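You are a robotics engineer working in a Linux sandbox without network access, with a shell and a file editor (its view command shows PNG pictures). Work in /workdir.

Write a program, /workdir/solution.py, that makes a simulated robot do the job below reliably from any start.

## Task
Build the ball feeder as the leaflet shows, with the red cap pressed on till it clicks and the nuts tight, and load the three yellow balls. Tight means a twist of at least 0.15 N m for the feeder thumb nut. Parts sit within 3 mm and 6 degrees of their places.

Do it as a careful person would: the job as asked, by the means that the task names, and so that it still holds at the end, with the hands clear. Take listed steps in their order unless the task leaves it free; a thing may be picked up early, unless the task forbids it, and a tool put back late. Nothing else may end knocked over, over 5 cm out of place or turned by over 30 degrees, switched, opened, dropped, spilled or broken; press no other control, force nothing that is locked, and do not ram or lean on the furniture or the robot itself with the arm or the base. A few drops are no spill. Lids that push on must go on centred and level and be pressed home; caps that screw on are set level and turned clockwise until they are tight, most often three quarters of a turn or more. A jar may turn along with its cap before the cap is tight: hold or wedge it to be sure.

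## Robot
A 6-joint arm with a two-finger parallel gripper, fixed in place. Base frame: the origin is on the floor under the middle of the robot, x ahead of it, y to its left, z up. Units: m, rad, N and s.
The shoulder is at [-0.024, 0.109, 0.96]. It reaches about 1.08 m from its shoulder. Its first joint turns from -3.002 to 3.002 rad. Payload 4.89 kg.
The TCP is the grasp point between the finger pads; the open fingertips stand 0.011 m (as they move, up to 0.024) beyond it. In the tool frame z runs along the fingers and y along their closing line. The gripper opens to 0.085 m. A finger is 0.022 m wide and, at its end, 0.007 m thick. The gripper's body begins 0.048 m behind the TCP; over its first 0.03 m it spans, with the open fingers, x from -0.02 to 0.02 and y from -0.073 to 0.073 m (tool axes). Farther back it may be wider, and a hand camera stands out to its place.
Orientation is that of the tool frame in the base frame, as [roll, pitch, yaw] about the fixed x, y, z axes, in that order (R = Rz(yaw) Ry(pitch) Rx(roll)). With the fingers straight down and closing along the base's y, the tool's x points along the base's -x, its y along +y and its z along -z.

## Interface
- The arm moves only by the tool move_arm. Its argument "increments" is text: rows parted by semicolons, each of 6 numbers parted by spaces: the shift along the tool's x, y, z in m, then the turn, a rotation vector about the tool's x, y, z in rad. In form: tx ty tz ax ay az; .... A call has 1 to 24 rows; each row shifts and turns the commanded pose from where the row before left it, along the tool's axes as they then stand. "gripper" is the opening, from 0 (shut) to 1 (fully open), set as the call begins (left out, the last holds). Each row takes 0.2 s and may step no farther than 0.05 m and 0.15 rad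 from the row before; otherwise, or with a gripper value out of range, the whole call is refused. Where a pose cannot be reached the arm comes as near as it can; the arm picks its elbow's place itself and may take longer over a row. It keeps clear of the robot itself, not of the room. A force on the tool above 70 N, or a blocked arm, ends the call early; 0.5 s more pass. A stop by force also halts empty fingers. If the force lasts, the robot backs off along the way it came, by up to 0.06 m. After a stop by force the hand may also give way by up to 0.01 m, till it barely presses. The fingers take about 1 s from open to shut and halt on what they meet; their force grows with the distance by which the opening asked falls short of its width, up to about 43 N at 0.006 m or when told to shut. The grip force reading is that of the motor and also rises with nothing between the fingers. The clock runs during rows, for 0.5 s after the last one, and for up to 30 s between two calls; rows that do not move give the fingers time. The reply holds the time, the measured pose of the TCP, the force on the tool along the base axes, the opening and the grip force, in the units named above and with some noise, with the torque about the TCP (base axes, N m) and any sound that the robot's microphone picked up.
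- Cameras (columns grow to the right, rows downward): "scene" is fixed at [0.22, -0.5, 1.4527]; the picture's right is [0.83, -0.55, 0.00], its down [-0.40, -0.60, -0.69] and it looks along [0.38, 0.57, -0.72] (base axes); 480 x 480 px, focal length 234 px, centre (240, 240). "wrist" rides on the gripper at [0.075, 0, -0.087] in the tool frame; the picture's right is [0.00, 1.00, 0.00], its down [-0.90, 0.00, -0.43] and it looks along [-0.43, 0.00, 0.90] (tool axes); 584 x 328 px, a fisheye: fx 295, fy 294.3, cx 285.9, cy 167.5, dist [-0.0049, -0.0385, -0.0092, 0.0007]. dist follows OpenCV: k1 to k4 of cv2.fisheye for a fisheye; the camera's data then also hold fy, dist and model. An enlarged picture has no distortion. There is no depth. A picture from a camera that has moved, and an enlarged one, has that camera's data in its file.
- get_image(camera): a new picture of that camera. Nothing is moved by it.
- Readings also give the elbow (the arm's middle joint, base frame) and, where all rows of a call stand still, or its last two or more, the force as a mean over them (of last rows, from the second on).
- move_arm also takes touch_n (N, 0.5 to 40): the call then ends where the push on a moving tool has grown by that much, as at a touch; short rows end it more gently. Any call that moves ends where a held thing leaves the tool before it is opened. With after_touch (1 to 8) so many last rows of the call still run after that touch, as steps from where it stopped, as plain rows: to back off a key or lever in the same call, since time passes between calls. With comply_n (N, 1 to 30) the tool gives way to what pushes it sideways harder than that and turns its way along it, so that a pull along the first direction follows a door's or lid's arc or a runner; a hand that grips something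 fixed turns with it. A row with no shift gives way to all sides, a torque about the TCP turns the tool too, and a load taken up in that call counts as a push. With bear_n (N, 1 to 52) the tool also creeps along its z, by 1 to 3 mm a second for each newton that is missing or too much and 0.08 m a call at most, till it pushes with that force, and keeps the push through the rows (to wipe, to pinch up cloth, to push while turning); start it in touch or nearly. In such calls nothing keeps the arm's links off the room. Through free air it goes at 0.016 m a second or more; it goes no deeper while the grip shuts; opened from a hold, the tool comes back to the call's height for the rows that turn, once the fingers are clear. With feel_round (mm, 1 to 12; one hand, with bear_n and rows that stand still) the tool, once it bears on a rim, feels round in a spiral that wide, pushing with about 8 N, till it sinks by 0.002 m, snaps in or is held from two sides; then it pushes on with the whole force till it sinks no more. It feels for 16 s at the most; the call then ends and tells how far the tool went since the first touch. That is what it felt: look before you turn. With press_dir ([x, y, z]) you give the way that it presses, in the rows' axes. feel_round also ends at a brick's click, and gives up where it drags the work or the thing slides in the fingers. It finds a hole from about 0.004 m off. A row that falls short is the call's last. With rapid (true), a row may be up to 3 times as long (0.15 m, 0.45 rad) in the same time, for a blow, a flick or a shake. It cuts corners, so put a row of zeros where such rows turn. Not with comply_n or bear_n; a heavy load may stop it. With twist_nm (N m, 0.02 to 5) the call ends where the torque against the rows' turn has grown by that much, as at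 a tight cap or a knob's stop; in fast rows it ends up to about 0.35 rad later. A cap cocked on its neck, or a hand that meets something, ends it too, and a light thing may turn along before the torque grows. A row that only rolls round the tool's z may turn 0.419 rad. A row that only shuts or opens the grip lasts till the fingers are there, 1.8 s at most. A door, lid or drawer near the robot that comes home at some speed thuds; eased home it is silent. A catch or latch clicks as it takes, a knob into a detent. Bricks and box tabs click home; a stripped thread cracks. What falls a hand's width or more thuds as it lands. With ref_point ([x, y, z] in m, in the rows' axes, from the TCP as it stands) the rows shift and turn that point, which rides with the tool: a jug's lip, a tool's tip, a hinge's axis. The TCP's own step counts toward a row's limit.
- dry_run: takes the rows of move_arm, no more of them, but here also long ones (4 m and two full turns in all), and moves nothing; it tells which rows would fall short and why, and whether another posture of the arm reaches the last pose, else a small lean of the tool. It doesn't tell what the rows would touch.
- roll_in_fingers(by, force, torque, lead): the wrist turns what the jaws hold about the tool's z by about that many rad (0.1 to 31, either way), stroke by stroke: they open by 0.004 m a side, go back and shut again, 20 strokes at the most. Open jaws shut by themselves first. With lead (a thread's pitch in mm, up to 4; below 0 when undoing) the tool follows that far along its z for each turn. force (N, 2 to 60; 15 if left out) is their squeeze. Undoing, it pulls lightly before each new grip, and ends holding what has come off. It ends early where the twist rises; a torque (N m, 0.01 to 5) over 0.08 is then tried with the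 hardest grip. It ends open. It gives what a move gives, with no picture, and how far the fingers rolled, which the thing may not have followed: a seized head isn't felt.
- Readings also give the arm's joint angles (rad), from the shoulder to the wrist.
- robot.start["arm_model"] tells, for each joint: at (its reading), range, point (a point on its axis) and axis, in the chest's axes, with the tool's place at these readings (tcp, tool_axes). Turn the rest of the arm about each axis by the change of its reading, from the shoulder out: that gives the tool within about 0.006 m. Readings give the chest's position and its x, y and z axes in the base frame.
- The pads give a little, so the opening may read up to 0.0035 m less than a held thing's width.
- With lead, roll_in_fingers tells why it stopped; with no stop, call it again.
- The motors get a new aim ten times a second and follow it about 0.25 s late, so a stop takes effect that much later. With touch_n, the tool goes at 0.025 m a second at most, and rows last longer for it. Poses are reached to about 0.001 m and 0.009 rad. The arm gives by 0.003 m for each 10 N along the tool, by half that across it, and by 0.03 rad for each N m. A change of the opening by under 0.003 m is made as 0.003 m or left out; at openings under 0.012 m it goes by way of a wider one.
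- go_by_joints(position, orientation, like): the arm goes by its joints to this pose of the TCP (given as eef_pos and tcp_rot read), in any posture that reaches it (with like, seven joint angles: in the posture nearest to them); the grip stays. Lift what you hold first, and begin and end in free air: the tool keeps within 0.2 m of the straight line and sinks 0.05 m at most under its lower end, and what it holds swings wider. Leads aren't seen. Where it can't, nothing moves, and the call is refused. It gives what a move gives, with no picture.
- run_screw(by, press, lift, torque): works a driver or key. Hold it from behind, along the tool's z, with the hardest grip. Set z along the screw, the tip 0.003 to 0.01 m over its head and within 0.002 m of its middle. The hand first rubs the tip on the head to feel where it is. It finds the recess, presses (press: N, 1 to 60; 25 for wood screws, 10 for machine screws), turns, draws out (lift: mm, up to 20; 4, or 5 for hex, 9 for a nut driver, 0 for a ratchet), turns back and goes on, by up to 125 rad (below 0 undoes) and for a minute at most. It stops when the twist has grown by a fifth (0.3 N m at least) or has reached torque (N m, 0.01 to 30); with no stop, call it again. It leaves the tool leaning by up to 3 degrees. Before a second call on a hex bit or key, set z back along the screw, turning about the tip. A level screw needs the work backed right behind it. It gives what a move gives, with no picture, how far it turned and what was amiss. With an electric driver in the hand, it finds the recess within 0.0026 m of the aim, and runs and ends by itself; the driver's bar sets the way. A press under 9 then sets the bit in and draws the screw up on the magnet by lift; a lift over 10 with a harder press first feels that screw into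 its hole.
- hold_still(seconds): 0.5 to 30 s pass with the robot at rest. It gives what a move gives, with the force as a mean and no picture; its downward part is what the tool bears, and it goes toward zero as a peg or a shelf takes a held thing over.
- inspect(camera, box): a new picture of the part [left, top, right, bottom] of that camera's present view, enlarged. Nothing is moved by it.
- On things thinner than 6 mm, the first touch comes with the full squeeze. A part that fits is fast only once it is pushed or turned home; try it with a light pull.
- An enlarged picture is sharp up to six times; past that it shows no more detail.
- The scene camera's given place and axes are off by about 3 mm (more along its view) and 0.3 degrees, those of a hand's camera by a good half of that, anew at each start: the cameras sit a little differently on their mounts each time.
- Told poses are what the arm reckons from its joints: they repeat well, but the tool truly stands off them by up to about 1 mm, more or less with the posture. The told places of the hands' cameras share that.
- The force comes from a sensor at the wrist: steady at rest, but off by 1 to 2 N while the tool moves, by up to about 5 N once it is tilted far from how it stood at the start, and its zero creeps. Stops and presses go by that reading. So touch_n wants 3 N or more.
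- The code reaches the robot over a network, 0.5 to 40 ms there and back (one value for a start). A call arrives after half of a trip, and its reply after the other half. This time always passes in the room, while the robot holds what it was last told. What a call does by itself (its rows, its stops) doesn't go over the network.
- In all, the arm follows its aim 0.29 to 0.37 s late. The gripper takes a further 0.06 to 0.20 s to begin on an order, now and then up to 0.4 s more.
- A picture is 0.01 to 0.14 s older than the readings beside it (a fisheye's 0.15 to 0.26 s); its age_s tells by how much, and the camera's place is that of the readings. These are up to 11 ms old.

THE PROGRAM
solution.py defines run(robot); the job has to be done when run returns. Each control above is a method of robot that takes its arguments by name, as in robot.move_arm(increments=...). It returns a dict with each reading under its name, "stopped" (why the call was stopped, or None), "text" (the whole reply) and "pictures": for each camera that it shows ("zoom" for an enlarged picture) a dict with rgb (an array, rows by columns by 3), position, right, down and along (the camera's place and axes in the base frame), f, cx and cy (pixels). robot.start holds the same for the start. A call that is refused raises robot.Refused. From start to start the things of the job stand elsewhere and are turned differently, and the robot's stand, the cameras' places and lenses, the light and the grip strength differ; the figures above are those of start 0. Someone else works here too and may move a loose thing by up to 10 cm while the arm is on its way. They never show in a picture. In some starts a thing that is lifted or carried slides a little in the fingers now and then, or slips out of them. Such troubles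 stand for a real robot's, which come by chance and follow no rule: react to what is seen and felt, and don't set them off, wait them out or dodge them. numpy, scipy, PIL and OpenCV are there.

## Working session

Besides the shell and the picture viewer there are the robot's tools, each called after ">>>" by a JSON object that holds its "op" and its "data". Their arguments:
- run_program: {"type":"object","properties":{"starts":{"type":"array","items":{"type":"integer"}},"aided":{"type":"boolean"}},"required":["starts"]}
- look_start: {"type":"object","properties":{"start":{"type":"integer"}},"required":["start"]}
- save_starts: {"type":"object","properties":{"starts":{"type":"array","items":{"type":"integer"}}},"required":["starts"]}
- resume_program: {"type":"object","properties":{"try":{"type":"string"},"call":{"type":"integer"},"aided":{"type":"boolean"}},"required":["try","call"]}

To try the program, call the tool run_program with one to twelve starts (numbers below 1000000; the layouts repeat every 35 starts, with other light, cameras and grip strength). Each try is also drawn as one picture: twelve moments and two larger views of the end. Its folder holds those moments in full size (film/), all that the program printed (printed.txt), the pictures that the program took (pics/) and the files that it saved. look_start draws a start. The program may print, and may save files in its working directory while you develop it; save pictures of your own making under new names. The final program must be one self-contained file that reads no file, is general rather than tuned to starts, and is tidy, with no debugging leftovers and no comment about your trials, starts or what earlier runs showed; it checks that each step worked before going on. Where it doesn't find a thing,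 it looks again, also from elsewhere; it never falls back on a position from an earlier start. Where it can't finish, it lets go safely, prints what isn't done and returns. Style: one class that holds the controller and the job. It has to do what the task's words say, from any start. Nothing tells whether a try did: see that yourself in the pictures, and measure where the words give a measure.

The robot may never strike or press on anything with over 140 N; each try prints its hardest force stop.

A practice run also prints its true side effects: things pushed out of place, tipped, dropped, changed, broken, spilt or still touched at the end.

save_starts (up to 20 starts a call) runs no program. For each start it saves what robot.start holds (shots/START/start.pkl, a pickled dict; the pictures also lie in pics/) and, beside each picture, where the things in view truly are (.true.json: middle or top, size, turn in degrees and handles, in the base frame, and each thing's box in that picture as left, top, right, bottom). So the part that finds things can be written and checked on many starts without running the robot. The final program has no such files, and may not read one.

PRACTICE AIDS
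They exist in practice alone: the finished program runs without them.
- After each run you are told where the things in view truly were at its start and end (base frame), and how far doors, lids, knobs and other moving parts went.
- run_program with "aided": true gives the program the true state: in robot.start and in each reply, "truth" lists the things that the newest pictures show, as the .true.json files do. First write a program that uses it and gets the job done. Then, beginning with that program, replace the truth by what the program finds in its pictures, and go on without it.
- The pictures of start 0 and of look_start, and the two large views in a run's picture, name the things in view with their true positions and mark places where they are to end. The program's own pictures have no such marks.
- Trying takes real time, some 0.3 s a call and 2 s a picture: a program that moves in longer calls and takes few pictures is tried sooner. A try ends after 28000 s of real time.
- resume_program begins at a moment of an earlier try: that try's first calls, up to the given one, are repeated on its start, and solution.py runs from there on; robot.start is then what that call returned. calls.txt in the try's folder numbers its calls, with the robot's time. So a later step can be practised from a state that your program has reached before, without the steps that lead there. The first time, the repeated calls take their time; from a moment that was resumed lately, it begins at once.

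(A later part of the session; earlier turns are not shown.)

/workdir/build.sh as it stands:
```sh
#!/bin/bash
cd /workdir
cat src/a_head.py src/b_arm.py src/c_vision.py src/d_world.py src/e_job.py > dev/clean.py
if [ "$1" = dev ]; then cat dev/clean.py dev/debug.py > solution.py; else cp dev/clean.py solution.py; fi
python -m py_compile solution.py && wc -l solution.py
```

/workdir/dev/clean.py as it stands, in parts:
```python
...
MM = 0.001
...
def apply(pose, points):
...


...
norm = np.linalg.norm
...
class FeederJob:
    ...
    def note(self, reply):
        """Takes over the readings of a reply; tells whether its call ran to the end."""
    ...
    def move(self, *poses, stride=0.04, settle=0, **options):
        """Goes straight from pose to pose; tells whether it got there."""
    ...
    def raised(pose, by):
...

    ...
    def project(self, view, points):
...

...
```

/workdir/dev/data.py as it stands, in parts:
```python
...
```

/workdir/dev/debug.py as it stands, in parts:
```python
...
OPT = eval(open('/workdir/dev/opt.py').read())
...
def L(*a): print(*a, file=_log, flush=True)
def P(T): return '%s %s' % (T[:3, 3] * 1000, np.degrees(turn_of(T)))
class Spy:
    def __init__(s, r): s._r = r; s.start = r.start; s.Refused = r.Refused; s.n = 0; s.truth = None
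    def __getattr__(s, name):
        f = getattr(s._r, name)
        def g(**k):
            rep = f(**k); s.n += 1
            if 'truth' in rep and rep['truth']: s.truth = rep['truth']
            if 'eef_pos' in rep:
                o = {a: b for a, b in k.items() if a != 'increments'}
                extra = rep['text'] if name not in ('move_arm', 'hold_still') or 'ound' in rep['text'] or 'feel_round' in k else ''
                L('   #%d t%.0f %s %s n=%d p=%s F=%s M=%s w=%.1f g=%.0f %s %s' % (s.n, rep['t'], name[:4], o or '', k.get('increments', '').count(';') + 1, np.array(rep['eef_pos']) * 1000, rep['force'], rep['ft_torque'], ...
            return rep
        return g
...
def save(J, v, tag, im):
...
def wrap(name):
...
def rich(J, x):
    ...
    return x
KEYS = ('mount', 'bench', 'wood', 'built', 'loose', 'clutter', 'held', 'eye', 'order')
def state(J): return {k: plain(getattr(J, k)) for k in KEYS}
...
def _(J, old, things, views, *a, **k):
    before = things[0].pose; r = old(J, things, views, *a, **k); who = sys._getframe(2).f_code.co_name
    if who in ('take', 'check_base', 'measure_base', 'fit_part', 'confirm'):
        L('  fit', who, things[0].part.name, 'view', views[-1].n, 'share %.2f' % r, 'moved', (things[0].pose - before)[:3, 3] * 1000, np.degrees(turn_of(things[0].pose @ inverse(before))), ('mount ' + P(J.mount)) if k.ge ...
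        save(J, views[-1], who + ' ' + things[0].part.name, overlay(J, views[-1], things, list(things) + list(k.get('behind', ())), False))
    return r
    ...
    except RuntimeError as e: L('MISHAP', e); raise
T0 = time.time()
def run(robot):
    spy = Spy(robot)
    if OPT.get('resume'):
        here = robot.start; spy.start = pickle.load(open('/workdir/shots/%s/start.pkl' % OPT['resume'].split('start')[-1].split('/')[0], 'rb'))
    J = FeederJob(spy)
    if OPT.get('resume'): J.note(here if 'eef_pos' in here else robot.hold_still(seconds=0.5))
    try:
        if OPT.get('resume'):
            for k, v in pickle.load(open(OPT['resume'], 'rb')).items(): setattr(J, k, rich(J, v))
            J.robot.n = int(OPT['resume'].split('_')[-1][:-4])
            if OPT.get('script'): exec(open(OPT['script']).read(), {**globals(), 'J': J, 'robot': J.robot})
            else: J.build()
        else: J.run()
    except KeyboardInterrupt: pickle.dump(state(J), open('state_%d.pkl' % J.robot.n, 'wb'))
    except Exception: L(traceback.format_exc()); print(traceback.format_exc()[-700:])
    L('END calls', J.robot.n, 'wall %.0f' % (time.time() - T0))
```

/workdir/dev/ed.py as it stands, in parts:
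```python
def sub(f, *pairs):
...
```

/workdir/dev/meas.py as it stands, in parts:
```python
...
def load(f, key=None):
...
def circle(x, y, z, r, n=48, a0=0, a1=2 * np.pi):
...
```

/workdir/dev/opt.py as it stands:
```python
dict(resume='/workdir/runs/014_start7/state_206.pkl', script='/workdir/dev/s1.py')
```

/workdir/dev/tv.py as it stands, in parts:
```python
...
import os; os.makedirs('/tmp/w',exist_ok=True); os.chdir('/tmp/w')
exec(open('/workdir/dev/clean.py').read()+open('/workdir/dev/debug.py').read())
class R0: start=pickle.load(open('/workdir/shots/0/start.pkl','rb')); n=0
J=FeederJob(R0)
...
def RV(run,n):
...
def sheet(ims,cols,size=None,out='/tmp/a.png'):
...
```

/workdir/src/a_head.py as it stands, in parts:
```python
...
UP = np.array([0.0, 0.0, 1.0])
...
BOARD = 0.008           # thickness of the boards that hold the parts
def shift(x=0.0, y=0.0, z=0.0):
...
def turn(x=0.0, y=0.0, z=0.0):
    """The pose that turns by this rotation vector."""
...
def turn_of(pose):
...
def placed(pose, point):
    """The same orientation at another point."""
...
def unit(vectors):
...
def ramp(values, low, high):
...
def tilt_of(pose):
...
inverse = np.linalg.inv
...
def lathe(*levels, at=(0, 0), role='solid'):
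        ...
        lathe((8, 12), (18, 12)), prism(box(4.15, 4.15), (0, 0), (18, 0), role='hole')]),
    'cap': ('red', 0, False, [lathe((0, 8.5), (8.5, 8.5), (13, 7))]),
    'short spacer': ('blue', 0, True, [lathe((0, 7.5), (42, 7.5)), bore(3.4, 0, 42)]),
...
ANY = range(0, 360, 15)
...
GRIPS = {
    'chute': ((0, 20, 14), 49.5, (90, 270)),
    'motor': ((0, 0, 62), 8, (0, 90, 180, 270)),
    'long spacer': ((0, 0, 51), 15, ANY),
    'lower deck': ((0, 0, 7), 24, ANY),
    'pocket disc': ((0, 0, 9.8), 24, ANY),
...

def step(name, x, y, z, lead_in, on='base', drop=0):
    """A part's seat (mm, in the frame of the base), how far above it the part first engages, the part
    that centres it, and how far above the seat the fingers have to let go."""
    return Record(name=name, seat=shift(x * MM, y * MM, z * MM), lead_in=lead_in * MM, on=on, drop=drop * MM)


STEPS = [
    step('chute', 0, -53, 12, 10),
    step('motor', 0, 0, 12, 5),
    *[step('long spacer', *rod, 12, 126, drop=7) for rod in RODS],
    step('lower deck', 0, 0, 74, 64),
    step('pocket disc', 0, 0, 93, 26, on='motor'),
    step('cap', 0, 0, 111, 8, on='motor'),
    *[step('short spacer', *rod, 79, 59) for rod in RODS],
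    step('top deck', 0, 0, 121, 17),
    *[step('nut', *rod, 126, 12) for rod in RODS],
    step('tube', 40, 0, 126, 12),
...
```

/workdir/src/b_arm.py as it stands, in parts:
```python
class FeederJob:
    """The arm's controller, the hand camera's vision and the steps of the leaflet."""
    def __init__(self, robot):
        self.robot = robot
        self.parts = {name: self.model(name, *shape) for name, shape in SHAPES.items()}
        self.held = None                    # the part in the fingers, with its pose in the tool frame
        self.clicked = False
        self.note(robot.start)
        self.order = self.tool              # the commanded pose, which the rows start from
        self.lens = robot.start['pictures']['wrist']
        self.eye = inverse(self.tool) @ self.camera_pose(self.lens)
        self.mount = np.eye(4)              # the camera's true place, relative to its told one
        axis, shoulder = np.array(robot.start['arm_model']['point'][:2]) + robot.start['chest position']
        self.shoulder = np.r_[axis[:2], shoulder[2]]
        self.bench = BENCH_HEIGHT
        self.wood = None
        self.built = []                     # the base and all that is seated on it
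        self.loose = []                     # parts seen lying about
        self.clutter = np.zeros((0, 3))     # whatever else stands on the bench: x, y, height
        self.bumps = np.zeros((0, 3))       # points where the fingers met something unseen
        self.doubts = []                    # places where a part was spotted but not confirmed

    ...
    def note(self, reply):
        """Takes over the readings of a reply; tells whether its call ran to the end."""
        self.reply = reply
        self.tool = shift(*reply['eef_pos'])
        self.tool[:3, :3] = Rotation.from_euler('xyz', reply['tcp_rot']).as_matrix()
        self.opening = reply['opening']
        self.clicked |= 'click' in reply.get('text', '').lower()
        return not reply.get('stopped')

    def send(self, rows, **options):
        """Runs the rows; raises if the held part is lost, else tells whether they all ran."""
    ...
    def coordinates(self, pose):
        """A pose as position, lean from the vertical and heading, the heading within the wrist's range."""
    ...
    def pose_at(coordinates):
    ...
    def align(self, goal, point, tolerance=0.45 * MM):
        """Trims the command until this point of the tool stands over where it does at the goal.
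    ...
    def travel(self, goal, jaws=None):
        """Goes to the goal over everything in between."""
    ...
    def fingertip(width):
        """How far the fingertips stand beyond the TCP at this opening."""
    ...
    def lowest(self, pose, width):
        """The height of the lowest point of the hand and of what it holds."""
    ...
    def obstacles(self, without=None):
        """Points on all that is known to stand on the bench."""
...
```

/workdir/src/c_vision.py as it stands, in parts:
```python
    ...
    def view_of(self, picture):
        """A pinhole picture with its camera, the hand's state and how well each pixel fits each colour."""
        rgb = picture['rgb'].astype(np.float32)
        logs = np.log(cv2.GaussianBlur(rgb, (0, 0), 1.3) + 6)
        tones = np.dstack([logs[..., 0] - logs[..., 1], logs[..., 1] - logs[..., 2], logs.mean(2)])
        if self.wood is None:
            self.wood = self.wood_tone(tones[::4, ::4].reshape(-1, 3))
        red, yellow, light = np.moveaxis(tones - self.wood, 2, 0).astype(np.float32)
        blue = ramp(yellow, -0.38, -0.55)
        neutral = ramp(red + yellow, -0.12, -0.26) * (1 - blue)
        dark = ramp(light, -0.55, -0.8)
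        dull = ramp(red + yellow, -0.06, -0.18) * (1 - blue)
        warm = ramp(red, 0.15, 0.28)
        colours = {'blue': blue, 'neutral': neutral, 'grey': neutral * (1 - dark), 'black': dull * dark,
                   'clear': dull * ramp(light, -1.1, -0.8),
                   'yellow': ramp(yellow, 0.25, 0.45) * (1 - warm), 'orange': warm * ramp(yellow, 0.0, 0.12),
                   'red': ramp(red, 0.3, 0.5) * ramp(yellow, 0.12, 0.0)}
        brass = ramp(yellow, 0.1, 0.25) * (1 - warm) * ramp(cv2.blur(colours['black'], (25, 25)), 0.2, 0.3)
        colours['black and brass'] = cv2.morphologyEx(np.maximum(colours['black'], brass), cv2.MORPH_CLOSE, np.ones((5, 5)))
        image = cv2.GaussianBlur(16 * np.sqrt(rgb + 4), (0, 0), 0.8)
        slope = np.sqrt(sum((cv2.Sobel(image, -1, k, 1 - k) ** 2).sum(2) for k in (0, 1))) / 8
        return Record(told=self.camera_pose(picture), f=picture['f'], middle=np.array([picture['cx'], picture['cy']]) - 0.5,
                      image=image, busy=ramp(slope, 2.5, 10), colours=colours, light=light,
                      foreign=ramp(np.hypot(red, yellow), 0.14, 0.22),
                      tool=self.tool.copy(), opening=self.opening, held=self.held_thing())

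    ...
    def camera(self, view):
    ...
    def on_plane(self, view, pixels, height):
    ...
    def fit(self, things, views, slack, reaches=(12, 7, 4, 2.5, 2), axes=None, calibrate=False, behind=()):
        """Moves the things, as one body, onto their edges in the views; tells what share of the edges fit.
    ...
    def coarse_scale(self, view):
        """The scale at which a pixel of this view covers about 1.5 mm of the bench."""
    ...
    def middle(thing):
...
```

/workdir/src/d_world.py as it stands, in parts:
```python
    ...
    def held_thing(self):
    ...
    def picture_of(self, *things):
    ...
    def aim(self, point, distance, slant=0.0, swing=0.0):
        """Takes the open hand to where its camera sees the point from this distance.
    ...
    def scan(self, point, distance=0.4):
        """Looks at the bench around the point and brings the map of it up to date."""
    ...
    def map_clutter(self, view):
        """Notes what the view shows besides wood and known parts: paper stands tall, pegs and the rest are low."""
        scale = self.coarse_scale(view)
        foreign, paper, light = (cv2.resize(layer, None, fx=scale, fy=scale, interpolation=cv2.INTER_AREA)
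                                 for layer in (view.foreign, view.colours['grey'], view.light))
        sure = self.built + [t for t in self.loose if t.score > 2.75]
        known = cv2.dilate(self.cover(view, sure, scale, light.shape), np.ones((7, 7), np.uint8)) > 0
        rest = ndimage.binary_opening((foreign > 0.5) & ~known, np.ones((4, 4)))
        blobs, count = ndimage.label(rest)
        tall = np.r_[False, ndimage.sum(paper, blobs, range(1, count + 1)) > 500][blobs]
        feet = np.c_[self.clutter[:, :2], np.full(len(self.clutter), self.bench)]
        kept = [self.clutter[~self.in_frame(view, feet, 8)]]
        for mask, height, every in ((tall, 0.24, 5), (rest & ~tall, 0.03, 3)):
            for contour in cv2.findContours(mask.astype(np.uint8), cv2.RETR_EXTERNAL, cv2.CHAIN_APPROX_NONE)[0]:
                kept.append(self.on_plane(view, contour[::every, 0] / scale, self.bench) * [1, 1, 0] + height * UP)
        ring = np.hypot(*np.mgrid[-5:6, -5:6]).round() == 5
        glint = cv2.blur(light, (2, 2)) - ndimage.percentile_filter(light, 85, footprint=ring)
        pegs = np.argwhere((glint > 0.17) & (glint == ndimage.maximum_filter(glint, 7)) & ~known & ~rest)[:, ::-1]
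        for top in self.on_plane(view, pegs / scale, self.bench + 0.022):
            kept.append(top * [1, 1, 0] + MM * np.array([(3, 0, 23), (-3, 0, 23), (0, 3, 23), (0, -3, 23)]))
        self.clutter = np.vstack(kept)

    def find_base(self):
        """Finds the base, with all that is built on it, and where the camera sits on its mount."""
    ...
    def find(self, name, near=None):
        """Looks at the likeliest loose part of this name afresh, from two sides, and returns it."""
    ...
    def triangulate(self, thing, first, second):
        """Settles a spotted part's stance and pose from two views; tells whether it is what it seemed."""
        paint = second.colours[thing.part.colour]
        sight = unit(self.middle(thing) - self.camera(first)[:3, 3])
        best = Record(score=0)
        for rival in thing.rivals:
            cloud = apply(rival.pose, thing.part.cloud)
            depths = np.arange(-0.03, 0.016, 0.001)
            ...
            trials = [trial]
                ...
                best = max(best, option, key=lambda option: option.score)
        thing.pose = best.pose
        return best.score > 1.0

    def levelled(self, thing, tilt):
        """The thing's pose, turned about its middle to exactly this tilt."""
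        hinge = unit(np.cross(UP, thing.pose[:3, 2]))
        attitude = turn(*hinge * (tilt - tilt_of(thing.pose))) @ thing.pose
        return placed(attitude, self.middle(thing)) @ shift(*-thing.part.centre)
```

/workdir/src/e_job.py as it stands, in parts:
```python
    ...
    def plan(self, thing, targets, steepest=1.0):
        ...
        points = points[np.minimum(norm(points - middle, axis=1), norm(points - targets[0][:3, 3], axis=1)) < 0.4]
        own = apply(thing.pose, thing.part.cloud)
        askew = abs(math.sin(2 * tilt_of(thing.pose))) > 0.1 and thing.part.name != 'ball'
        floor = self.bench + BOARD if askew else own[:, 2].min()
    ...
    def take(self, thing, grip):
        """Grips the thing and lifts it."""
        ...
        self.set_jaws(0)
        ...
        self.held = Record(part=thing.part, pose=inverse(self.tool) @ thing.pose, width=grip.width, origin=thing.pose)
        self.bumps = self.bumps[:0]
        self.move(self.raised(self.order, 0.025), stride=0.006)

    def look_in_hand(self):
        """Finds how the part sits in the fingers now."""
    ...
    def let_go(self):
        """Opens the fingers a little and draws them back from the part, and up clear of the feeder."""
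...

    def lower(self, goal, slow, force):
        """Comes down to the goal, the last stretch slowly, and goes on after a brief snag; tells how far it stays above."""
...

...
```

View /tmp/a.png

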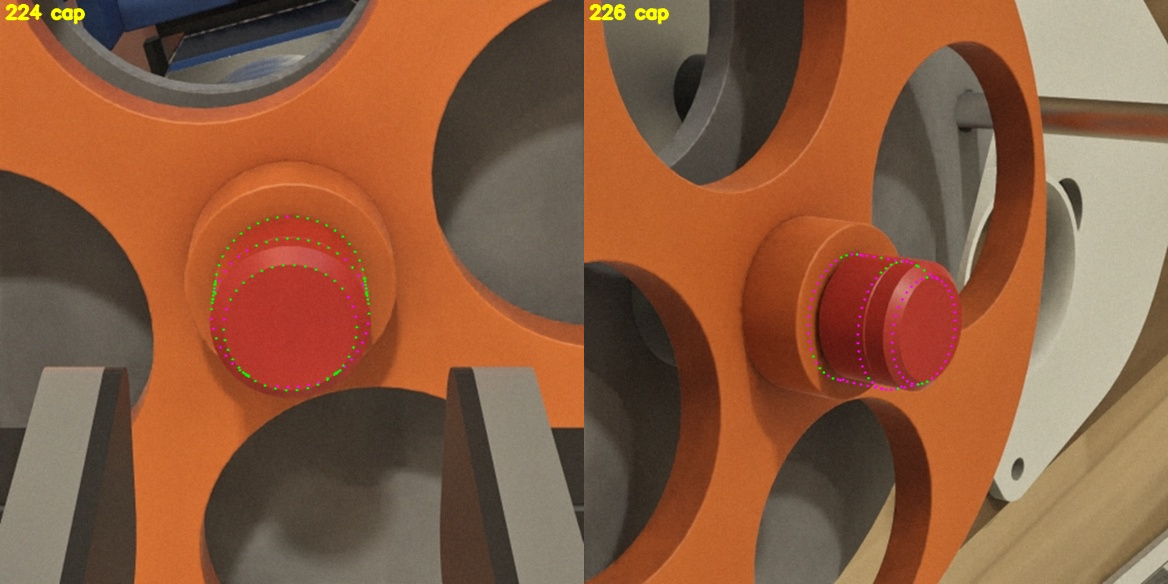

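```bash
cd /workdir && grep -rn -i "heard" runs/017_start7/calls.txt runs/017_start7/printed.txt | head -3; cat dev/meas.py | head -70; cat > /tmp/x.py <<'E'
exec(open('/workdir/dev/tv.py').read())
from scipy.optimize import least_squares
va=RV('017_start7',224); vb=RV('017_start7',226)
base=J.built[0].pose
ims=[]
for v in (va,vb):
    c=J.project(v,apply(base,np.array([0,0,.118])))
    x,y=int(c[0])-110,int(c[1])-110
    im=cv2.resize(v.rgb[y:y+220,x:x+220],None,fx=3.5,fy=3.5,interpolation=cv2.INTER_CUBIC)
    im=np.clip(im.astype(float)*1.4,0,255).astype(np.uint8)
    a=np.linspace(0,math.tau,40)
    for z,r in ((111,12),(112,8.2),(119.5,8.5),(123.5,8.5),(125,7)):
        for u,w in (J.project(v,apply(base,np.c_[r*np.cos(a),r*np.sin(a),z+0*a]*MM))-[x,y]+.5)*3.5-.5: cv2.circle(im,(int(u),int(w)),1,(0,255,0),-1)
    ims.append(im)
sheet(ims,2)
E
python /tmp/x.py
```

```text
import numpy as np, cv2, pickle, math
from scipy.spatial.transform import Rotation as Rot
exec(open('/workdir/dev/base.py').read())
def load(f, key=None):
    p = pickle.load(open(f, 'rb'))['pictures']; c = dict(p[key or list(p)[0]])
    c['img'] = cv2.GaussianBlur(c['rgb'].astype(np.float32), (0, 0), 0.8); return c
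def corr(c, d):
    c = dict(c); A = np.stack([c['right'], c['down'], c['along']], 1)
    U, _, V = np.linalg.svd(A); A = U @ V
    c['position'] = c['position'] + A @ d[:3]; A = A @ Rot.from_rotvec(d[3:6]).as_matrix()
    c['right'], c['down'], c['along'] = A.T; return c
def circle(x, y, z, r, n=48, a0=0, a1=2 * np.pi):
    a = a0 + (np.arange(n) + .5) / n * (a1 - a0)
    return np.c_[x + r * np.cos(a), y + r * np.sin(a), z + 0 * a, -np.sin(a), np.cos(a), 0 * a]
def seg(p, q, n=12):
    p, q = np.array(p, float), np.array(q, float); t = ((np.arange(n) + 1) / (n + 1))[:, None]
    return np.c_[p + t * (q - p), np.tile((q - p) / np.linalg.norm(q - p), (n, 1))]
def poly(pts, z, n=12):
    return np.vstack([seg([*pts[i], z], [*pts[(i + 1) % len(pts)], z], n) for i in range(len(pts))])
def place(M, x, y, z, yaw):
    R = rz(yaw); return np.c_[M[:, :3] @ R.T + [x, y, z], M[:, 3:] @ R.T]
def sides(c, x, y, z0, z1, r, n=10):
    d = c['position'][:2] - [x, y]; L = np.linalg.norm(d); a = math.atan2(d[1], d[0]); b = math.acos(min(1, r / L))
    return np.vstack([seg([x + r * math.cos(a + s * b), y + r * math.sin(a + s * b), z0], [x + r * math.cos(a + s * b), y + r * math.sin(a + s * b), z1], n) for s in (1, -1)])
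def edges(c, M, reach):
    uv = project(c, M[:, :3]); t = project(c, M[:, :3] + 1e-4 * M[:, 3:]) - uv
    t /= np.linalg.norm(t, axis=1, keepdims=True); n = np.c_[-t[:, 1], t[:, 0]]
    s = np.arange(-reach - 1, reach + 1.01, 0.5)
    pr = 0
    for k in (-2, -1, 0, 1, 2):
        q = (uv + k * t)[:, None] + s[None, :, None] * n[:, None] - 0.5
        pr = pr + cv2.remap(c['img'], q[..., 0].astype(np.float32), q[..., 1].astype(np.float32), cv2.INTER_LINEAR, borderMode=cv2.BORDER_REPLICATE) / 5
    g = np.linalg.norm(pr[:, 2:] - pr[:, :-2], axis=2); s = s[1:-1]
    pk = (g[:, 1:-1] >= g[:, :-2]) & (g[:, 1:-1] >= g[:, 2:])
    i = np.argmax(g[:, 1:-1] * pk * np.exp(-.5 * (s[1:-1] / reach) ** 2), 1) + 1; j = np.arange(len(uv))
    a, b, d = g[j, i - 1], g[j, i], g[j, i + 1]
    off = s[i] + 0.5 * np.clip(.5 * (a - d) / np.minimum(a - 2 * b + d, -1e-6), -1, 1)
    h, w = c['img'].shape[:2]
    ok = (uv > 3).all(1) & (uv[:, 0] < w - 3) & (uv[:, 1] < h - 3) & pk[j, i - 1]
    return uv + off[:, None] * n, n, ok * np.clip(b / 6, 0, 1) * (b > 1.5)
def fit(cams, model, p, free, reaches=(12, 8, 5, 3, 2, 2), draw=None):
    p = dict(p)
    def cam(c, p): return corr(c, np.array([p.get('c%d' % i, 0) for i in range(6)]))
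    for reach in reaches:
        E = [edges(cam(c, p), model(p, cam(c, p)), reach) for c in cams]
        def res(p): return np.concatenate([((project(cam(c, p), model(p, cam(c, p))[:, :3]) - e[0]) * e[1]).sum(1) for c, e in zip(cams, E)])
        w0 = np.concatenate([e[2] for e in E])
        for it in range(3):
            r = res(p); J = np.stack([(res({**p, k: p.get(k, 0) + 1e-5}) - r) / 1e-5 for k in free], 1)
            w = w0 / (1 + (r / (reach / 4)) ** 2)
            H = J.T @ (J * w[:, None]) + 1e3 * np.eye(len(free)); d = -np.linalg.solve(H, J.T @ (w * r))
            for k, v in zip(free, d): p[k] = p.get(k, 0) + v
    r = res(p); sd = np.sqrt(np.diag(np.linalg.inv(H))) * .5
    print('  '.join('%s=%.2f(%.2f)' % (k, 1000 * p[k], 1000 * s) for k, s in zip(free, sd)), '| med %.2f px inl %.2f' % (np.median(abs(r[w0 > 0])), np.mean((abs(r) < 1) & (w0 > 0))))
    if draw:
        out = []
        for c in cams:
            im = c['rgb'].copy()
            for u, v in project(cam(c, p), model(p, cam(c, p))[:, :3]): cv2.circle(im, (int((u - .5) * 16), int((v - .5) * 16)), 14, (0, 255, 0), -1, cv2.LINE_AA, 4)
            out.append(im)
        while len(out) > 3 and len(out) % 3: out.append(out[0] * 0)
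        cv2.imwrite(draw, np.vstack([np.hstack(out[i:i + 3]) for i in range(0, len(out), 3)])[..., ::-1])
    return p
def tri(cs, uvs):
    A = 0; b = 0
    for c, uv in zip(cs, uvs):
        d = ray(c, uv); M = np.eye(3) - np.outer(d, d); A = A + M; b = b + M @ c['position']
    return np.linalg.solve(A, b)
```

View /tmp/a.png

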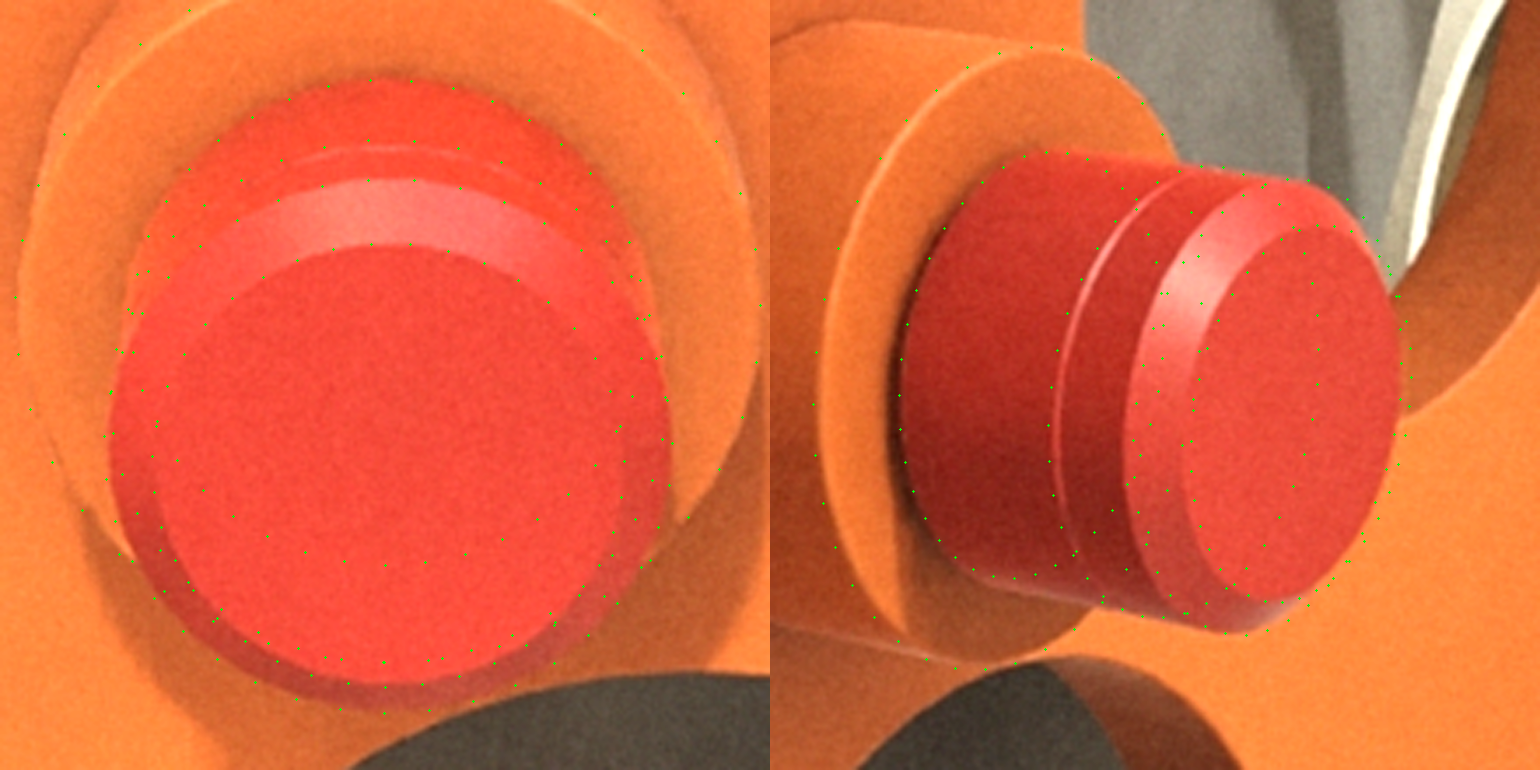

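```bash
cd /workdir && python - <<'E'
exec(open('dev/ed.py').read())
sub('a_head.py', "lathe((0, 8.5), (8.5, 8.5), (13, 7))", "lathe((0, 8.5), (8, 8.5), (11.5, 8.5), (13, 7))", "step('cap', 0, 0, 111, 8, on='motor')", "step('cap', 0, 0, 111.5, 7, on='motor')")
sub('/workdir/dev/debug.py', """extra = rep['text'] if name not in ('move_arm', 'hold_still') or 'ound' in rep['text'] or 'feel_round' in k else ''""",
 """extra = str({a: b for a, b in rep.items() if a not in STD} or '')""", """(rep['stopped'] or '')[:60], extra.replace('\\n', ' | ')""", """(rep['stopped'] or '')[:(40 if 'touch_n' in k else 300)], extra""",
 "class Spy:", """STD = ('t', 'eef_pos', 'tcp_rot', 'force', 'mean force', 'ft_torque', 'opening', 'gripper_force', 'joint angles', 'elbow', 'chest position', 'chest axes', 'stopped', 'text', "joints allow a turn about the tool's z of", 'pictures', 'truth')
class Spy:""", "o = {a: b for a, b in k.items() if a != 'increments'}", "o = {a: round(b, 2) if isinstance(b, float) else b for a, b in k.items() if a != 'increments'}")
E
awk '/^STEP 3/,/^STEP 4/' runs/014_start7/log.txt | tail -22 | cut -c1-220; ls runs/014_start7/*.pkl | grep state
```

```text
  align 1 calls, miss [ 0.63  0.48 -0.28] [ 0.89 -0.66  3.44]
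   #97 t191 move {'touch_n': 4} n=9 p=[807.4  48.5 825.1] F=[0.2, 0.4, 0.1] M=[-0.06, 0.03, 0.0] w=25.5 g=0  
   #98 t193 move {'gripper': 0.0} n=2 p=[807.4  48.5 825. ] F=[0.4, 0.3, 0.1] M=[-0.05, 0.06, 0.0] w=14.8 g=43  
   #99 t195 move  n=5 p=[807.5  48.8 850. ] F=[0.3, 0.0, -0.9] M=[0.0, 0.05, -0.02] w=14.8 g=42  
   #100 t196 move  n=5 p=[807.3  48.9 967. ] F=[0.1, 0.8, -0.6] M=[-0.13, 0.01, -0.01] w=14.8 g=42  
   #101 t199 move  n=11 p=[717.3 324.2 966.5] F=[0.5, -0.7, -0.8] M=[0.11, 0.04, 0.0] w=14.8 g=43  
  inhand long spacer view 102 share 0.89 ex 0.48 moved [-0.77 -0.16  2.18] [-0.01  0.    0.18]
  fit check_base base view 103 share 0.84 moved [ 0.14  0.18 -0.11] [ 0.  -0.  -0.1] 
   #104 t201 move {'touch_n': 5} n=3 p=[716.3 324.  960.5] F=[0.7, 0.5, -0.3] M=[-0.08, 0.12, -0.01] w=14.8 g=43  
   #105 t202 move  n=1 p=[716.3 324.  960.3] F=[0.5, 0.6, -0.2] M=[-0.09, 0.1, -0.02] w=14.8 g=43  
   #106 t203 move  n=1 p=[716.3 324.  960.4] F=[0.5, 0.7, -0.1] M=[-0.11, 0.1, -0.01] w=14.8 g=43  
   #107 t204 move  n=1 p=[714.9 324.2 960.2] F=[0.7, 0.3, -0.7] M=[-0.05, 0.11, -0.02] w=14.8 g=43  
  align 3 calls, miss [ 0.67 -0.21  0.05] [ 3.26 -1.78  4.94]
   #108 t206 move {'touch_n': 6} n=7 p=[715.1 324.1 952.5] F=[0.4, 0.3, 0.0] M=[-0.05, -0.01, -0.02] w=14.8 g=43  
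   #109 t208 move {'touch_n': 10} n=24 p=[715.1 324.1 943.4] F=[1.0, 0.8, 0.0] M=[-0.03, -0.11, 0.02] w=14.8 g=43 stopped in row 5: the force on the tool changed by as much a 
   #110 t209 hold {'seconds': 0.6} n=1 p=[715.1 324.1 943.4] F=[0.7, 0.5, -0.3] M=[-0.03, -0.02, 0.01] w=14.8 g=43  
   #111 t210 move {'touch_n': 10} n=24 p=[715.2 324.1 943.4] F=[1.0, 0.7, 0.7] M=[-0.01, -0.08, 0.01] w=14.8 g=43 stopped in row 3: the force on the tool changed by as much a 
   #112 t211 hold {'seconds': 0.6} n=1 p=[715.2 324.1 943.4] F=[0.6, 0.9, 0.0] M=[-0.07, -0.1, 0.01] w=14.8 g=42  
   #113 t212 move {'gripper': 0.29411764705882354} n=2 p=[715.  324.  943.2] F=[0.1, 0.3, -0.5] M=[-0.04, -0.01, 0.01] w=24.8 g=0  
   #114 t214 move  n=5 p=[711.8 322.8 965.7] F=[0.0, 0.2, -0.4] M=[-0.03, -0.01, -0.02] w=24.8 g=0  
  fit fit_part long spacer view 115 share 0.97 moved [ 0.43  0.08 -0.04] [ 0.06 -0.22  0.27] 
STEP 4 long spacer after call 115 wall 351
runs/014_start7/state_115.pkl
runs/014_start7/state_137.pkl
runs/014_start7/state_161.pkl
runs/014_start7/state_187.pkl
runs/014_start7/state_20.pkl
runs/014_start7/state_206.pkl
runs/014_start7/state_43.pkl
runs/014_start7/state_66.pkl
runs/014_start7/state_89.pkl
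```

```bash
cd /workdir && python - <<'E'
exec(open('dev/ed.py').read())
sub('/workdir/dev/debug.py', """for k, v in pickle.load(open(OPT['resume'], 'rb')).items(): setattr(J, k, rich(J, v))
            J.robot.n = int(OPT['resume'].split('_')[-1][:-4])""", """for k, v in pickle.load(open(OPT['resume'], 'rb')).items():
                if k in KEYS: setattr(J, k, rich(J, v))
            J.robot.n = OPT.get('call') or int(OPT['resume'].split('_')[-1][:-4])
            if norm((J.order - J.tool)[:3, 3]) > .004: J.order = J.tool""")
E
cat > dev/s1.py <<'E'
J.note(robot.move_arm(increments='0 0 0 0 0 0; 0 0 0 0 0 0', bear_n=5, feel_round=2, press_dir=[float(v) for v in -J.tool[2,:3]]))
L(J.reply['text'][:300])
J.order=J.tool
J.move(J.raised(J.order,0.0),settle=2)
raise KeyboardInterrupt
E
echo "dict(resume='/workdir/runs/014_start7/v103.pkl', call=110, script='/workdir/dev/s1.py')" > dev/opt.py; ./build.sh dev
```

```text
1264 solution.py
```

>>> {"op": "resume_program", "data": {"try": "014_start7", "call": 110}}

```text
start 7: the program did not end by itself; ended at 220 s after 2 calls; force stops 0; side effects: feeder long1 is still touched; picture: runs/018_start7/film.png
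truly, at the start (base frame, m): feeder base middle [0.718, 0.25, 0.809], turned -90.0 degrees; gear motor middle [0.804, 0.645, 0.801], turned -37.0 degrees; ball chute middle [0.631, 0.032, 0.764], turned 98.0 degrees; lower deck middle [0.618, 0.46, 0.757], turned -90.0 degrees; pocket disc middle [0.578, 0.654, 0.757], turned -166.0 degrees; top deck middle [0.798, 0.46, 0.756], turned -90.0 degrees; short spacer middle [0.714, 0.148, 0.756], turned 167.0 degrees; feeder ball middle [0.624, -0.133, 0.768], turned -93.0 degrees; long spacer middle [0.81, 0.048, 0.779], turned -93.0 degrees; feeder ball middle [0.698, -0.136, 0.768], turned -93.0 degrees; long spacer middle [0.807, -0.002, 0.779], turned -93.0 degrees; feeder ball middle [0.772, -0.14, 0.768], turned -93.0 degrees; feeder tube middle [0.801, -0.069, 0.788], turned -93.0 degrees; loading collar middle [0.711, -0.069, 0.761], turned -93.0 degrees; feeder thumb nut middle [0.702, 0.074, 0.756], turned -170.0 degrees; feeder thumb nut middle [0.826, -0.142, 0.756], turned -14.0 degrees
truly, at the end (base frame, m): feeder base middle [0.718, 0.25, 0.809], turned -90.0 degrees; gear motor middle [0.718, 0.25, 0.805], turned 180.0 degrees; ball chute middle [0.665, 0.25, 0.768], turned -90.0 degrees; lower deck middle [0.618, 0.46, 0.757], turned -90.0 degrees; pocket disc middle [0.578, 0.654, 0.757], turned -167.0 degrees; top deck middle [0.798, 0.46, 0.756], turned -90.0 degrees; long spacer middle [0.812, 0.098, 0.779], turned -93.0 degrees; short spacer middle [0.714, 0.148, 0.756], turned 167.0 degrees; feeder ball middle [0.624, -0.133, 0.768], turned -93.0 degrees; long spacer middle [0.718, 0.324, 0.822], turned -82.0 degrees; short spacer middle [0.754, 0.051, 0.769], turned -93.0 degrees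; feeder ball middle [0.698, -0.136, 0.768], turned -93.0 degrees; long spacer middle [0.782, 0.213, 0.783], turned -13.0 degrees; short spacer middle [0.714, 0.008, 0.769], turned 4.0 degrees; feeder ball middle [0.772, -0.14, 0.768], turned -93.0 degrees; feeder tube middle [0.801, -0.069, 0.788], turned -93.0 degrees
```

```bash
cd /workdir && cat runs/018_start7/log.txt | cut -c1-530
```

```text
   #111 t219 move {'bear_n': 5, 'feel_round': 2, 'press_dir': [0.1375624048859627, 0.005539455924503693, 0.9904776116551299]} n=2 p=[716.  324.  867.6] F=[-0.3, -0.1, -0.1] M=[-0.01, -0.04, 0.0] w=14.8 g=42  {'the tool went since the first touch': [0.0011, 0.0001, -0.0758]}
t: 218.9
eef_pos: [0.716, 0.324, 0.8676]
tcp_rot: [-3.142, 0.127, -2.885]
force: [-0.3, -0.1, -0.1]
mean force: [0.28, 0.28, 0.33]
ft_torque: [-0.01, -0.04, 0.0]
opening: 0.0148
gripper_force: 42.2
joint angles: [0.276, 0.644, 0.0, 1.477, 2.25, 1.573, 0.019]
elbow: [0.3042, 0.076, 1.3]
joints allow 
   #112 t220 move  n=3 p=[716.  324.  867.5] F=[-0.1, 0.0, 0.0] M=[-0.01, -0.04, 0.0] w=14.8 g=43  
END calls 112 wall 287
```

```bash
cd /workdir && python - <<'E'
exec(open('dev/ed.py').read())
sub('b_arm.py', """        self.clicked = False
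""", """        self.sounds = ''                    # all that the microphone has picked up
""", """        self.clicked |= 'click' in reply.get('text', '').lower()
""", """        self.sounds += str(reply.get('heard', ''))
""")
sub('c_vision.py', """                   'clear': dull * ramp(light, -1.1, -0.8),""", """                   'clear': dull * ramp(light, -1.1, -0.8), 'paper': neutral * ramp(light, -0.25, -0.05),""")
sub('d_world.py', "view.colours['grey'], view.light))", "view.colours['paper'], view.light))")
s=open('src/e_job.py').read()
i=s.index("    def lower(self, goal, slow, force):")
s=s[:i]+'''    def lower(self, goal, feel=True):
        """Takes the held part straight down to the goal, feeling round where it catches; tells how far it stays above."""
        for tries_left in range(3 if feel else 0, -1, -1):
            top = self.order[2, 3] - goal[2, 3]
            heights = [top]
            while heights[-1] > -0.001:
                heights.append(heights[-1] - (0.005 if 0.009 < heights[-1] < top - 0.02 else 0.0018))
            self.move(*[self.raised(goal, height) for height in heights[1:] or [top]], touch_n=7)
            if self.tool[2, 3] < goal[2, 3] + 0.0025 or not tries_left:
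                break
            self.send([np.zeros(6)] * 2, bear_n=6, feel_round=3, press_dir=(-self.tool[2, :3]).round(4).tolist())
            self.order = self.tool
            goal = placed(goal, np.r_[self.tool[:2, 3], goal[2, 3]])
        return self.tool[2, 3] - goal[2, 3]

    def set_down(self, pose, feel=False):
        """Puts the held part down on the bench, at this pose or on whatever is under it."""
        self.travel(self.raised(pose, 0.03) @ inverse(self.held.pose))
        self.look_in_hand()
        goal = pose @ inverse(self.held.pose)
        self.move(self.raised(goal, 0.03))
        self.align(self.raised(goal, 0.03), self.held.pose[:3, 3], 0.8 * MM)
        self.lower(self.raised(goal, -0.002 * (not feel)), feel)
        thing = self.held_thing()
        self.let_go()
        thing.score, thing.view = 3.0, None
        self.loose.append(thing)
        return thing

    # ------------------------------------------------------------------ parts that lie awkwardly

    def free_spot(self, near):
        """A point on the bench with plain, empty wood all round it."""
        known = np.array([self.middle(t)[:2] for t in self.built[:1] + [t for t in self.loose if t.score > 2.9]] + self.visited)
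        spread = cv2.convexHull(np.float32(known))
        options = []
        for place in [np.mean(self.visited[1:], 0)] * (len(self.visited) > 1) + [near, known.mean(0)]:
            view = self.scan(place, 0.55)
            scale = self.coarse_scale(view)
            light, foreign = (cv2.resize(layer, None, fx=scale, fy=scale, interpolation=cv2.INTER_AREA)
                              for layer in (view.light, view.foreign))
            rough = ndimage.maximum_filter(ndimage.gaussian_gradient_magnitude(light, 1.5) * 25 + foreign, 41,
                                           mode='constant', cval=9)
            points = self.obstacles()
            for row, column in np.argwhere(rough[::8, ::8] < 1) * 8:
                spot = self.on_plane(view, np.array([column, row]) / scale, self.bench)
                if cv2.pointPolygonTest(spread, tuple(spot[:2]), True) > -0.02:
                    room = (norm(points[:, :2] - spot[:2], axis=1) - 0.6 * (points[:, 2] - self.bench)).min()
                    far = max(0.0, abs(norm((spot - self.shoulder)[:2]) - 0.6) - 0.1)
                    options.append((rough[row, column] + 12 * max(0.0, 0.09 - room) + 5 * far, tuple(spot)))
            if min(options, default=[9])[0] < 0.6:
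                break
        if not options:
            raise RuntimeError('there is no free place on the bench')
        return np.array(min(options)[1])

    def rearrange(self, thing, spot):
        """Moves the thing to the spot and stands it up there, or else lays it on its side; returns it, if it can."""
        part = thing.part
        for tilts, lift in (((0,), part.centre[2]), ((math.pi / 2, -math.pi / 2), part.radius)):
            targets = [shift(*spot + lift * UP) @ turn(z=a) @ turn(y=tilt) @ shift(*-part.centre)
                       for a in np.radians(ANY) for tilt in tilts]
            plan = self.plan(thing, [self.raised(target, BOARD) for target in targets])
            if plan:
                self.take(thing, plan.grip)
                return self.set_down(self.raised(plan.target, -BOARD))
            if part.folds or part.reversible or tilt_of(thing.pose) < 2:
                return None

    def make_ready(self, thing):
        """Makes a thing easier to take: moves it to a free spot, or moves away what hems it in."""
        name, place = thing.part.name, self.middle(thing)
        spot = self.free_spot(place)
        thing = self.find(name, place)
        moved = self.rearrange(thing, spot)
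        if moved:
            return self.middle(moved)
        own = apply(thing.pose, thing.part.cloud)
        others = sorted((norm(apply(t.pose, t.part.cloud) - place, axis=1).min() - self.middle(t)[2], k)
                        for k, t in enumerate(self.loose) if t is not thing and t.part.name in GRIPS and t.score > 2.5)
        for other in [self.loose[k] for _, k in others[:3]]:
            if self.rearrange(self.find(other.part.name, self.middle(other)), spot):
                return place
        raise RuntimeError(f'the fingers can not get at the {name}')

    # ------------------------------------------------------------------ the steps of the leaflet

    def seat(self, step):
        """The pose in which the step's part belongs, centred on what carries it."""
        base = self.built[0].pose
        seat = base @ step.seat
        if step.on != 'base':
            carrier = next(t for t in self.built if t.part.name == step.on)
            yaw = math.remainder(turn_of(inverse(base) @ carrier.pose)[2], math.pi / 2) if carrier.part.folds else 0
            top = apply(carrier.pose, carrier.part.height * UP)
            seat = placed(seat @ turn(z=yaw), np.r_[top[:2], seat[2, 3]])
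        return seat

    def check_base(self):
        """Follows the base in a picture from where the hand is; raises if it is no longer about there."""
        view = self.picture_of(*self.built)
        group = [Record(part=t.part, pose=t.pose) for t in self.built]
        if self.fit(group, [view], [0.002, 0.002, 0.0002, 1e-4, 1e-4, 0.02], (12, 7, 4, 2.5, 2)) < 0.4:
            self.base_lost = True
            raise RuntimeError('the base is no longer where it was')
        self.built = group

    def fetch(self, step):
        """Takes the step's part in a grip that can put it on its seat; returns its turn about the seat's axis."""
        part = self.parts[step.name]
        spins = [turn(z=a) for a in np.arange(0, math.tau - 0.01, math.tau / (part.folds or 24))]
        place = None
        for _ in range(5):
            thing = self.find(step.name, place)
            seat = self.raised(self.seat(step), step.drop)
            plan = self.plan(thing, [seat @ spin for spin in spins], step.steepest)
            if plan:
                self.take(thing, plan.grip)
                return inverse(seat) @ plan.target
            place = self.make_ready(thing)
        raise RuntimeError(f'the {step.name} can not be taken the right way')

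    def insert(self, step, spin):
        """Brings the held part down onto its seat."""
        above = max(step.lead_in + 0.012, self.bench + 0.15 - self.seat(step)[2, 3])
        for _ in range(4):
            self.travel(self.raised(self.seat(step) @ spin, above) @ inverse(self.held.pose))
            self.look_in_hand()
            self.check_base()
            goal = self.seat(step) @ spin @ inverse(self.held.pose)
            start = self.raised(goal, step.lead_in + 0.004)
            if self.move(self.raised(goal, above), start, stride=0.005, touch_n=5):
                self.align(start, self.held.pose[:3, 3])
                if step.name == 'nut':
                    raise KeyboardInterrupt
                if self.lower(self.raised(goal, step.drop)) < 0.0025:
                    return
            self.move(placed(self.order, np.r_[self.order[:2, 3], goal[2, 3] + above]), stride=0.008)
        raise RuntimeError(f'the {step.name} does not go onto its seat')

    def confirm(self, thing):
        """Looks whether the thing sits where it was put, and notes just how it sits."""
        for slant in (None, 0.3, 0.7):
            if slant:
                self.aim(self.middle(thing), 0.25, slant)
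            trial = Record(part=thing.part, pose=thing.pose)
            view = self.picture_of(trial)
            share = self.fit([trial], [view], [0.002, 0.002, 0.0002, 0.005, 0.005, 0.04], behind=self.built)
            if share > 0.4 and norm(self.middle(trial) - self.middle(thing)) < 0.003:
                thing.pose = trial.pose
                return
        raise RuntimeError(f'the {thing.part.name} is not on its seat')

    def press_home(self, cap):
        """Presses on the cap with the shut fingertips until it clicks."""
        top = apply(cap.pose, cap.part.height * UP)
        goal = self.pose_at(np.r_[top + self.fingertip(0) * UP, 0, 0, self.coordinates(self.tool)[5]])
        self.travel(self.raised(goal, 0.03), 0.0)
        self.move(self.raised(goal, 0.003), stride=0.01)
        for depth in np.arange(0.006, 0.024, 0.003):
            if 'click' in self.sounds or self.reply['force'][2] > 36:
                break
            self.move(self.raised(goal, -depth), stride=0.002, settle=2)
        self.move(self.raised(goal, 0.04), stride=0.008)

    def fit_part(self, step):
        self.sounds = ''
        spin = self.fetch(step)
        self.insert(step, spin)
        self.let_go()
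        thing = Record(part=self.parts[step.name], pose=self.seat(step) @ spin)
        self.confirm(thing)
        self.built.append(thing)
        if step.name == 'cap':
            self.press_home(thing)

    def recover(self):
        """After a mishap: puts back what the hand still holds, gets clear and finds the base again if need be."""
        self.move(self.raised(self.order, max(0.0, self.bench + 0.15 - self.lowest(self.order, self.opening))), stride=0.01)
        if self.held:
            self.set_down(self.held.origin, feel=True)
        if self.base_lost:
            self.find_base()
            self.base_lost = False

    def build(self):
        mishaps = 0
        while len(self.built) <= len(STEPS):
            try:
                if mishaps:
                    self.recover()
                self.fit_part(STEPS[len(self.built) - 1])
                mishaps = 0
            except (RuntimeError, self.robot.Refused) as mishap:
                print(mishap)
                mishaps += 1
                if mishaps > 6:
                    raise

    def run(self):
        self.move(self.raised(self.order, max(0.0, self.bench + 0.35 - self.tool[2, 3])))
        self.find_base()
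        for y in (-0.28, 0.0, 0.28):
            self.scan(self.middle(self.built[0]) + [0.02, y, 0], 0.6)
        self.build()


def run(robot):
    FeederJob(robot).run()
'''
open('src/e_job.py','w').write(s)
sub('e_job.py', """        self.bumps = self.bumps[:0]
""", """        self.bumps = self.bumps[:0]
        self.visited.append(self.middle(thing)[:2])
""", "for place in [np.mean(self.visited[1:], 0)] * (len(self.visited) > 1) + [near, known.mean(0)]:", "for place in self.visited[5:6] + [near, known.mean(0)]:",
"        own = apply(thing.pose, thing.part.cloud)\n        others", "        others")
sub('b_arm.py', """        self.doubts = [] """, """        self.visited = []                   # the places that parts were taken from
        self.base_lost = False
        self.doubts = [] """)
sub('a_head.py', "def step(name, x, y, z, lead_in, on='base', drop=0):", "def step(name, x, y, z, lead_in, on='base', drop=0, steepest=1.0):",
"""    that centres it, and how far above the seat the fingers have to let go.\"\"\"
    return Record(name=name, seat=shift(x * MM, y * MM, z * MM), lead_in=lead_in * MM, on=on, drop=drop * MM)""",
"""    that centres it, how far above the seat the fingers have to let go, and how far the hand may lean.\"\"\"
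    return Record(name=name, seat=shift(x * MM, y * MM, z * MM), lead_in=lead_in * MM, on=on, drop=drop * MM,
                  steepest=steepest)""", "step('nut', *rod, 126, 12)", "step('nut', *rod, 126, 12, steepest=0.02)")
sub('/workdir/dev/debug.py', "'held', 'eye', 'order')", "'held', 'eye', 'order', 'visited')", "('take', 'check_base', 'measure_base', 'fit_part', 'confirm')", "('take', 'check_base', 'measure_base', 'confirm')",
"T0 = time.time()", """@wrap('free_spot')
def _(J, old, *a):
    r = old(J, *a); L('  spot', r * 1000); v = J.lastview; im = v.rgb.copy(); cv2.circle(im, tuple(int(c) for c in J.project(v, r)), 20, (0, 255, 0), 2); save(J, v, 'spot', im); return r
@wrap('lower')
def _(J, old, *a, **k):
    r = old(J, *a, **k); L('  lower left %.1f' % (r * 1000)); return r
@wrap('recover')
def _(J, old):
    try: return old(J)
    except RuntimeError as e: L('MISHAP in recover', e); raise
T0 = time.time()""")
sub('d_world.py', """        thing.pose = best.pose
        return best.score > 1.0
""", """        thing.pose = best.pose
        foot = apply(thing.pose, thing.part.skin)[:, 2].min() - self.bench
        sight = unit(self.middle(thing) - self.camera(second)[:3, 3]) + sight
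        for level in (0.0, BOARD):
            if abs(foot - level) < 0.003 and abs(math.sin(2 * tilt_of(thing.pose))) < 0.01:
                thing.pose = shift(*sight * (level - foot) / sight[2]) @ thing.pose
        return best.score > 1.0
""")
E
python - <<'E'
import pickle
d=pickle.load(open('/workdir/runs/014_start7/state_187.pkl','rb'))
import numpy as np
d['visited']=[np.array(p) for p in ((.631,.032),(.804,.645),(.81,.048),(.807,0),(.81,.098),(.618,.46),(.578,.654))]
pickle.dump(d,open('/workdir/runs/014_start7/state_187.pkl','wb'))
E
echo "dict(resume='/workdir/runs/014_start7/state_187.pkl')" > dev/opt.py; ./build.sh dev; cat > /tmp/x.py <<'E'
exec(open('/workdir/dev/tv.py').read())
for n,p in J.parts.items(): print(n, '%.2f %.2f'%(p.skin[:,2].min()*1000, p.skin[:,2].max()*1000), p.height, p.pitch)
E
python /tmp/x.py
```

```text
1409 solution.py
base 0.59 137.98 0.138 0.001184375
chute 0.25 31.75 0.032 0.0005
motor 0.33 106.17 0.1065 0.000665625
long spacer 0.25 61.75 0.062 0.0005
lower deck 0.48 18.52 0.019 0.00095
pocket disc 0.41 17.47 0.018000000000000002 0.0008125000000000001
cap 0.25 12.75 0.013000000000000001 0.0005
short spacer 0.25 41.75 0.042 0.0005
top deck 0.48 16.62 0.017 0.00095
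nut 0.25 15.75 0.016 0.0005
tube 0.25 79.75 0.08 0.0005
collar 0.25 25.75 0.026000000000000002 0.0005
ball 0.25 39.75 0.04 0.0005
ball ring 0.25 2.75 0.003 0.0005
```

```bash
cd /workdir && python - <<'E'
exec(open('dev/ed.py').read())
sub('d_world.py', "[:, 2].min() - self.bench\n        sight", "[:, 2].min() - thing.part.pitch / 2 - self.bench\n        sight")
E
./build.sh dev; cat > dev/lg.sh <<'E'
#!/bin/bash
# brief log
grep -v '^   #' /workdir/runs/$1/log.txt | cut -c1-${2:-200}
E
chmod +x dev/lg.sh
```

```text
1409 solution.py
```

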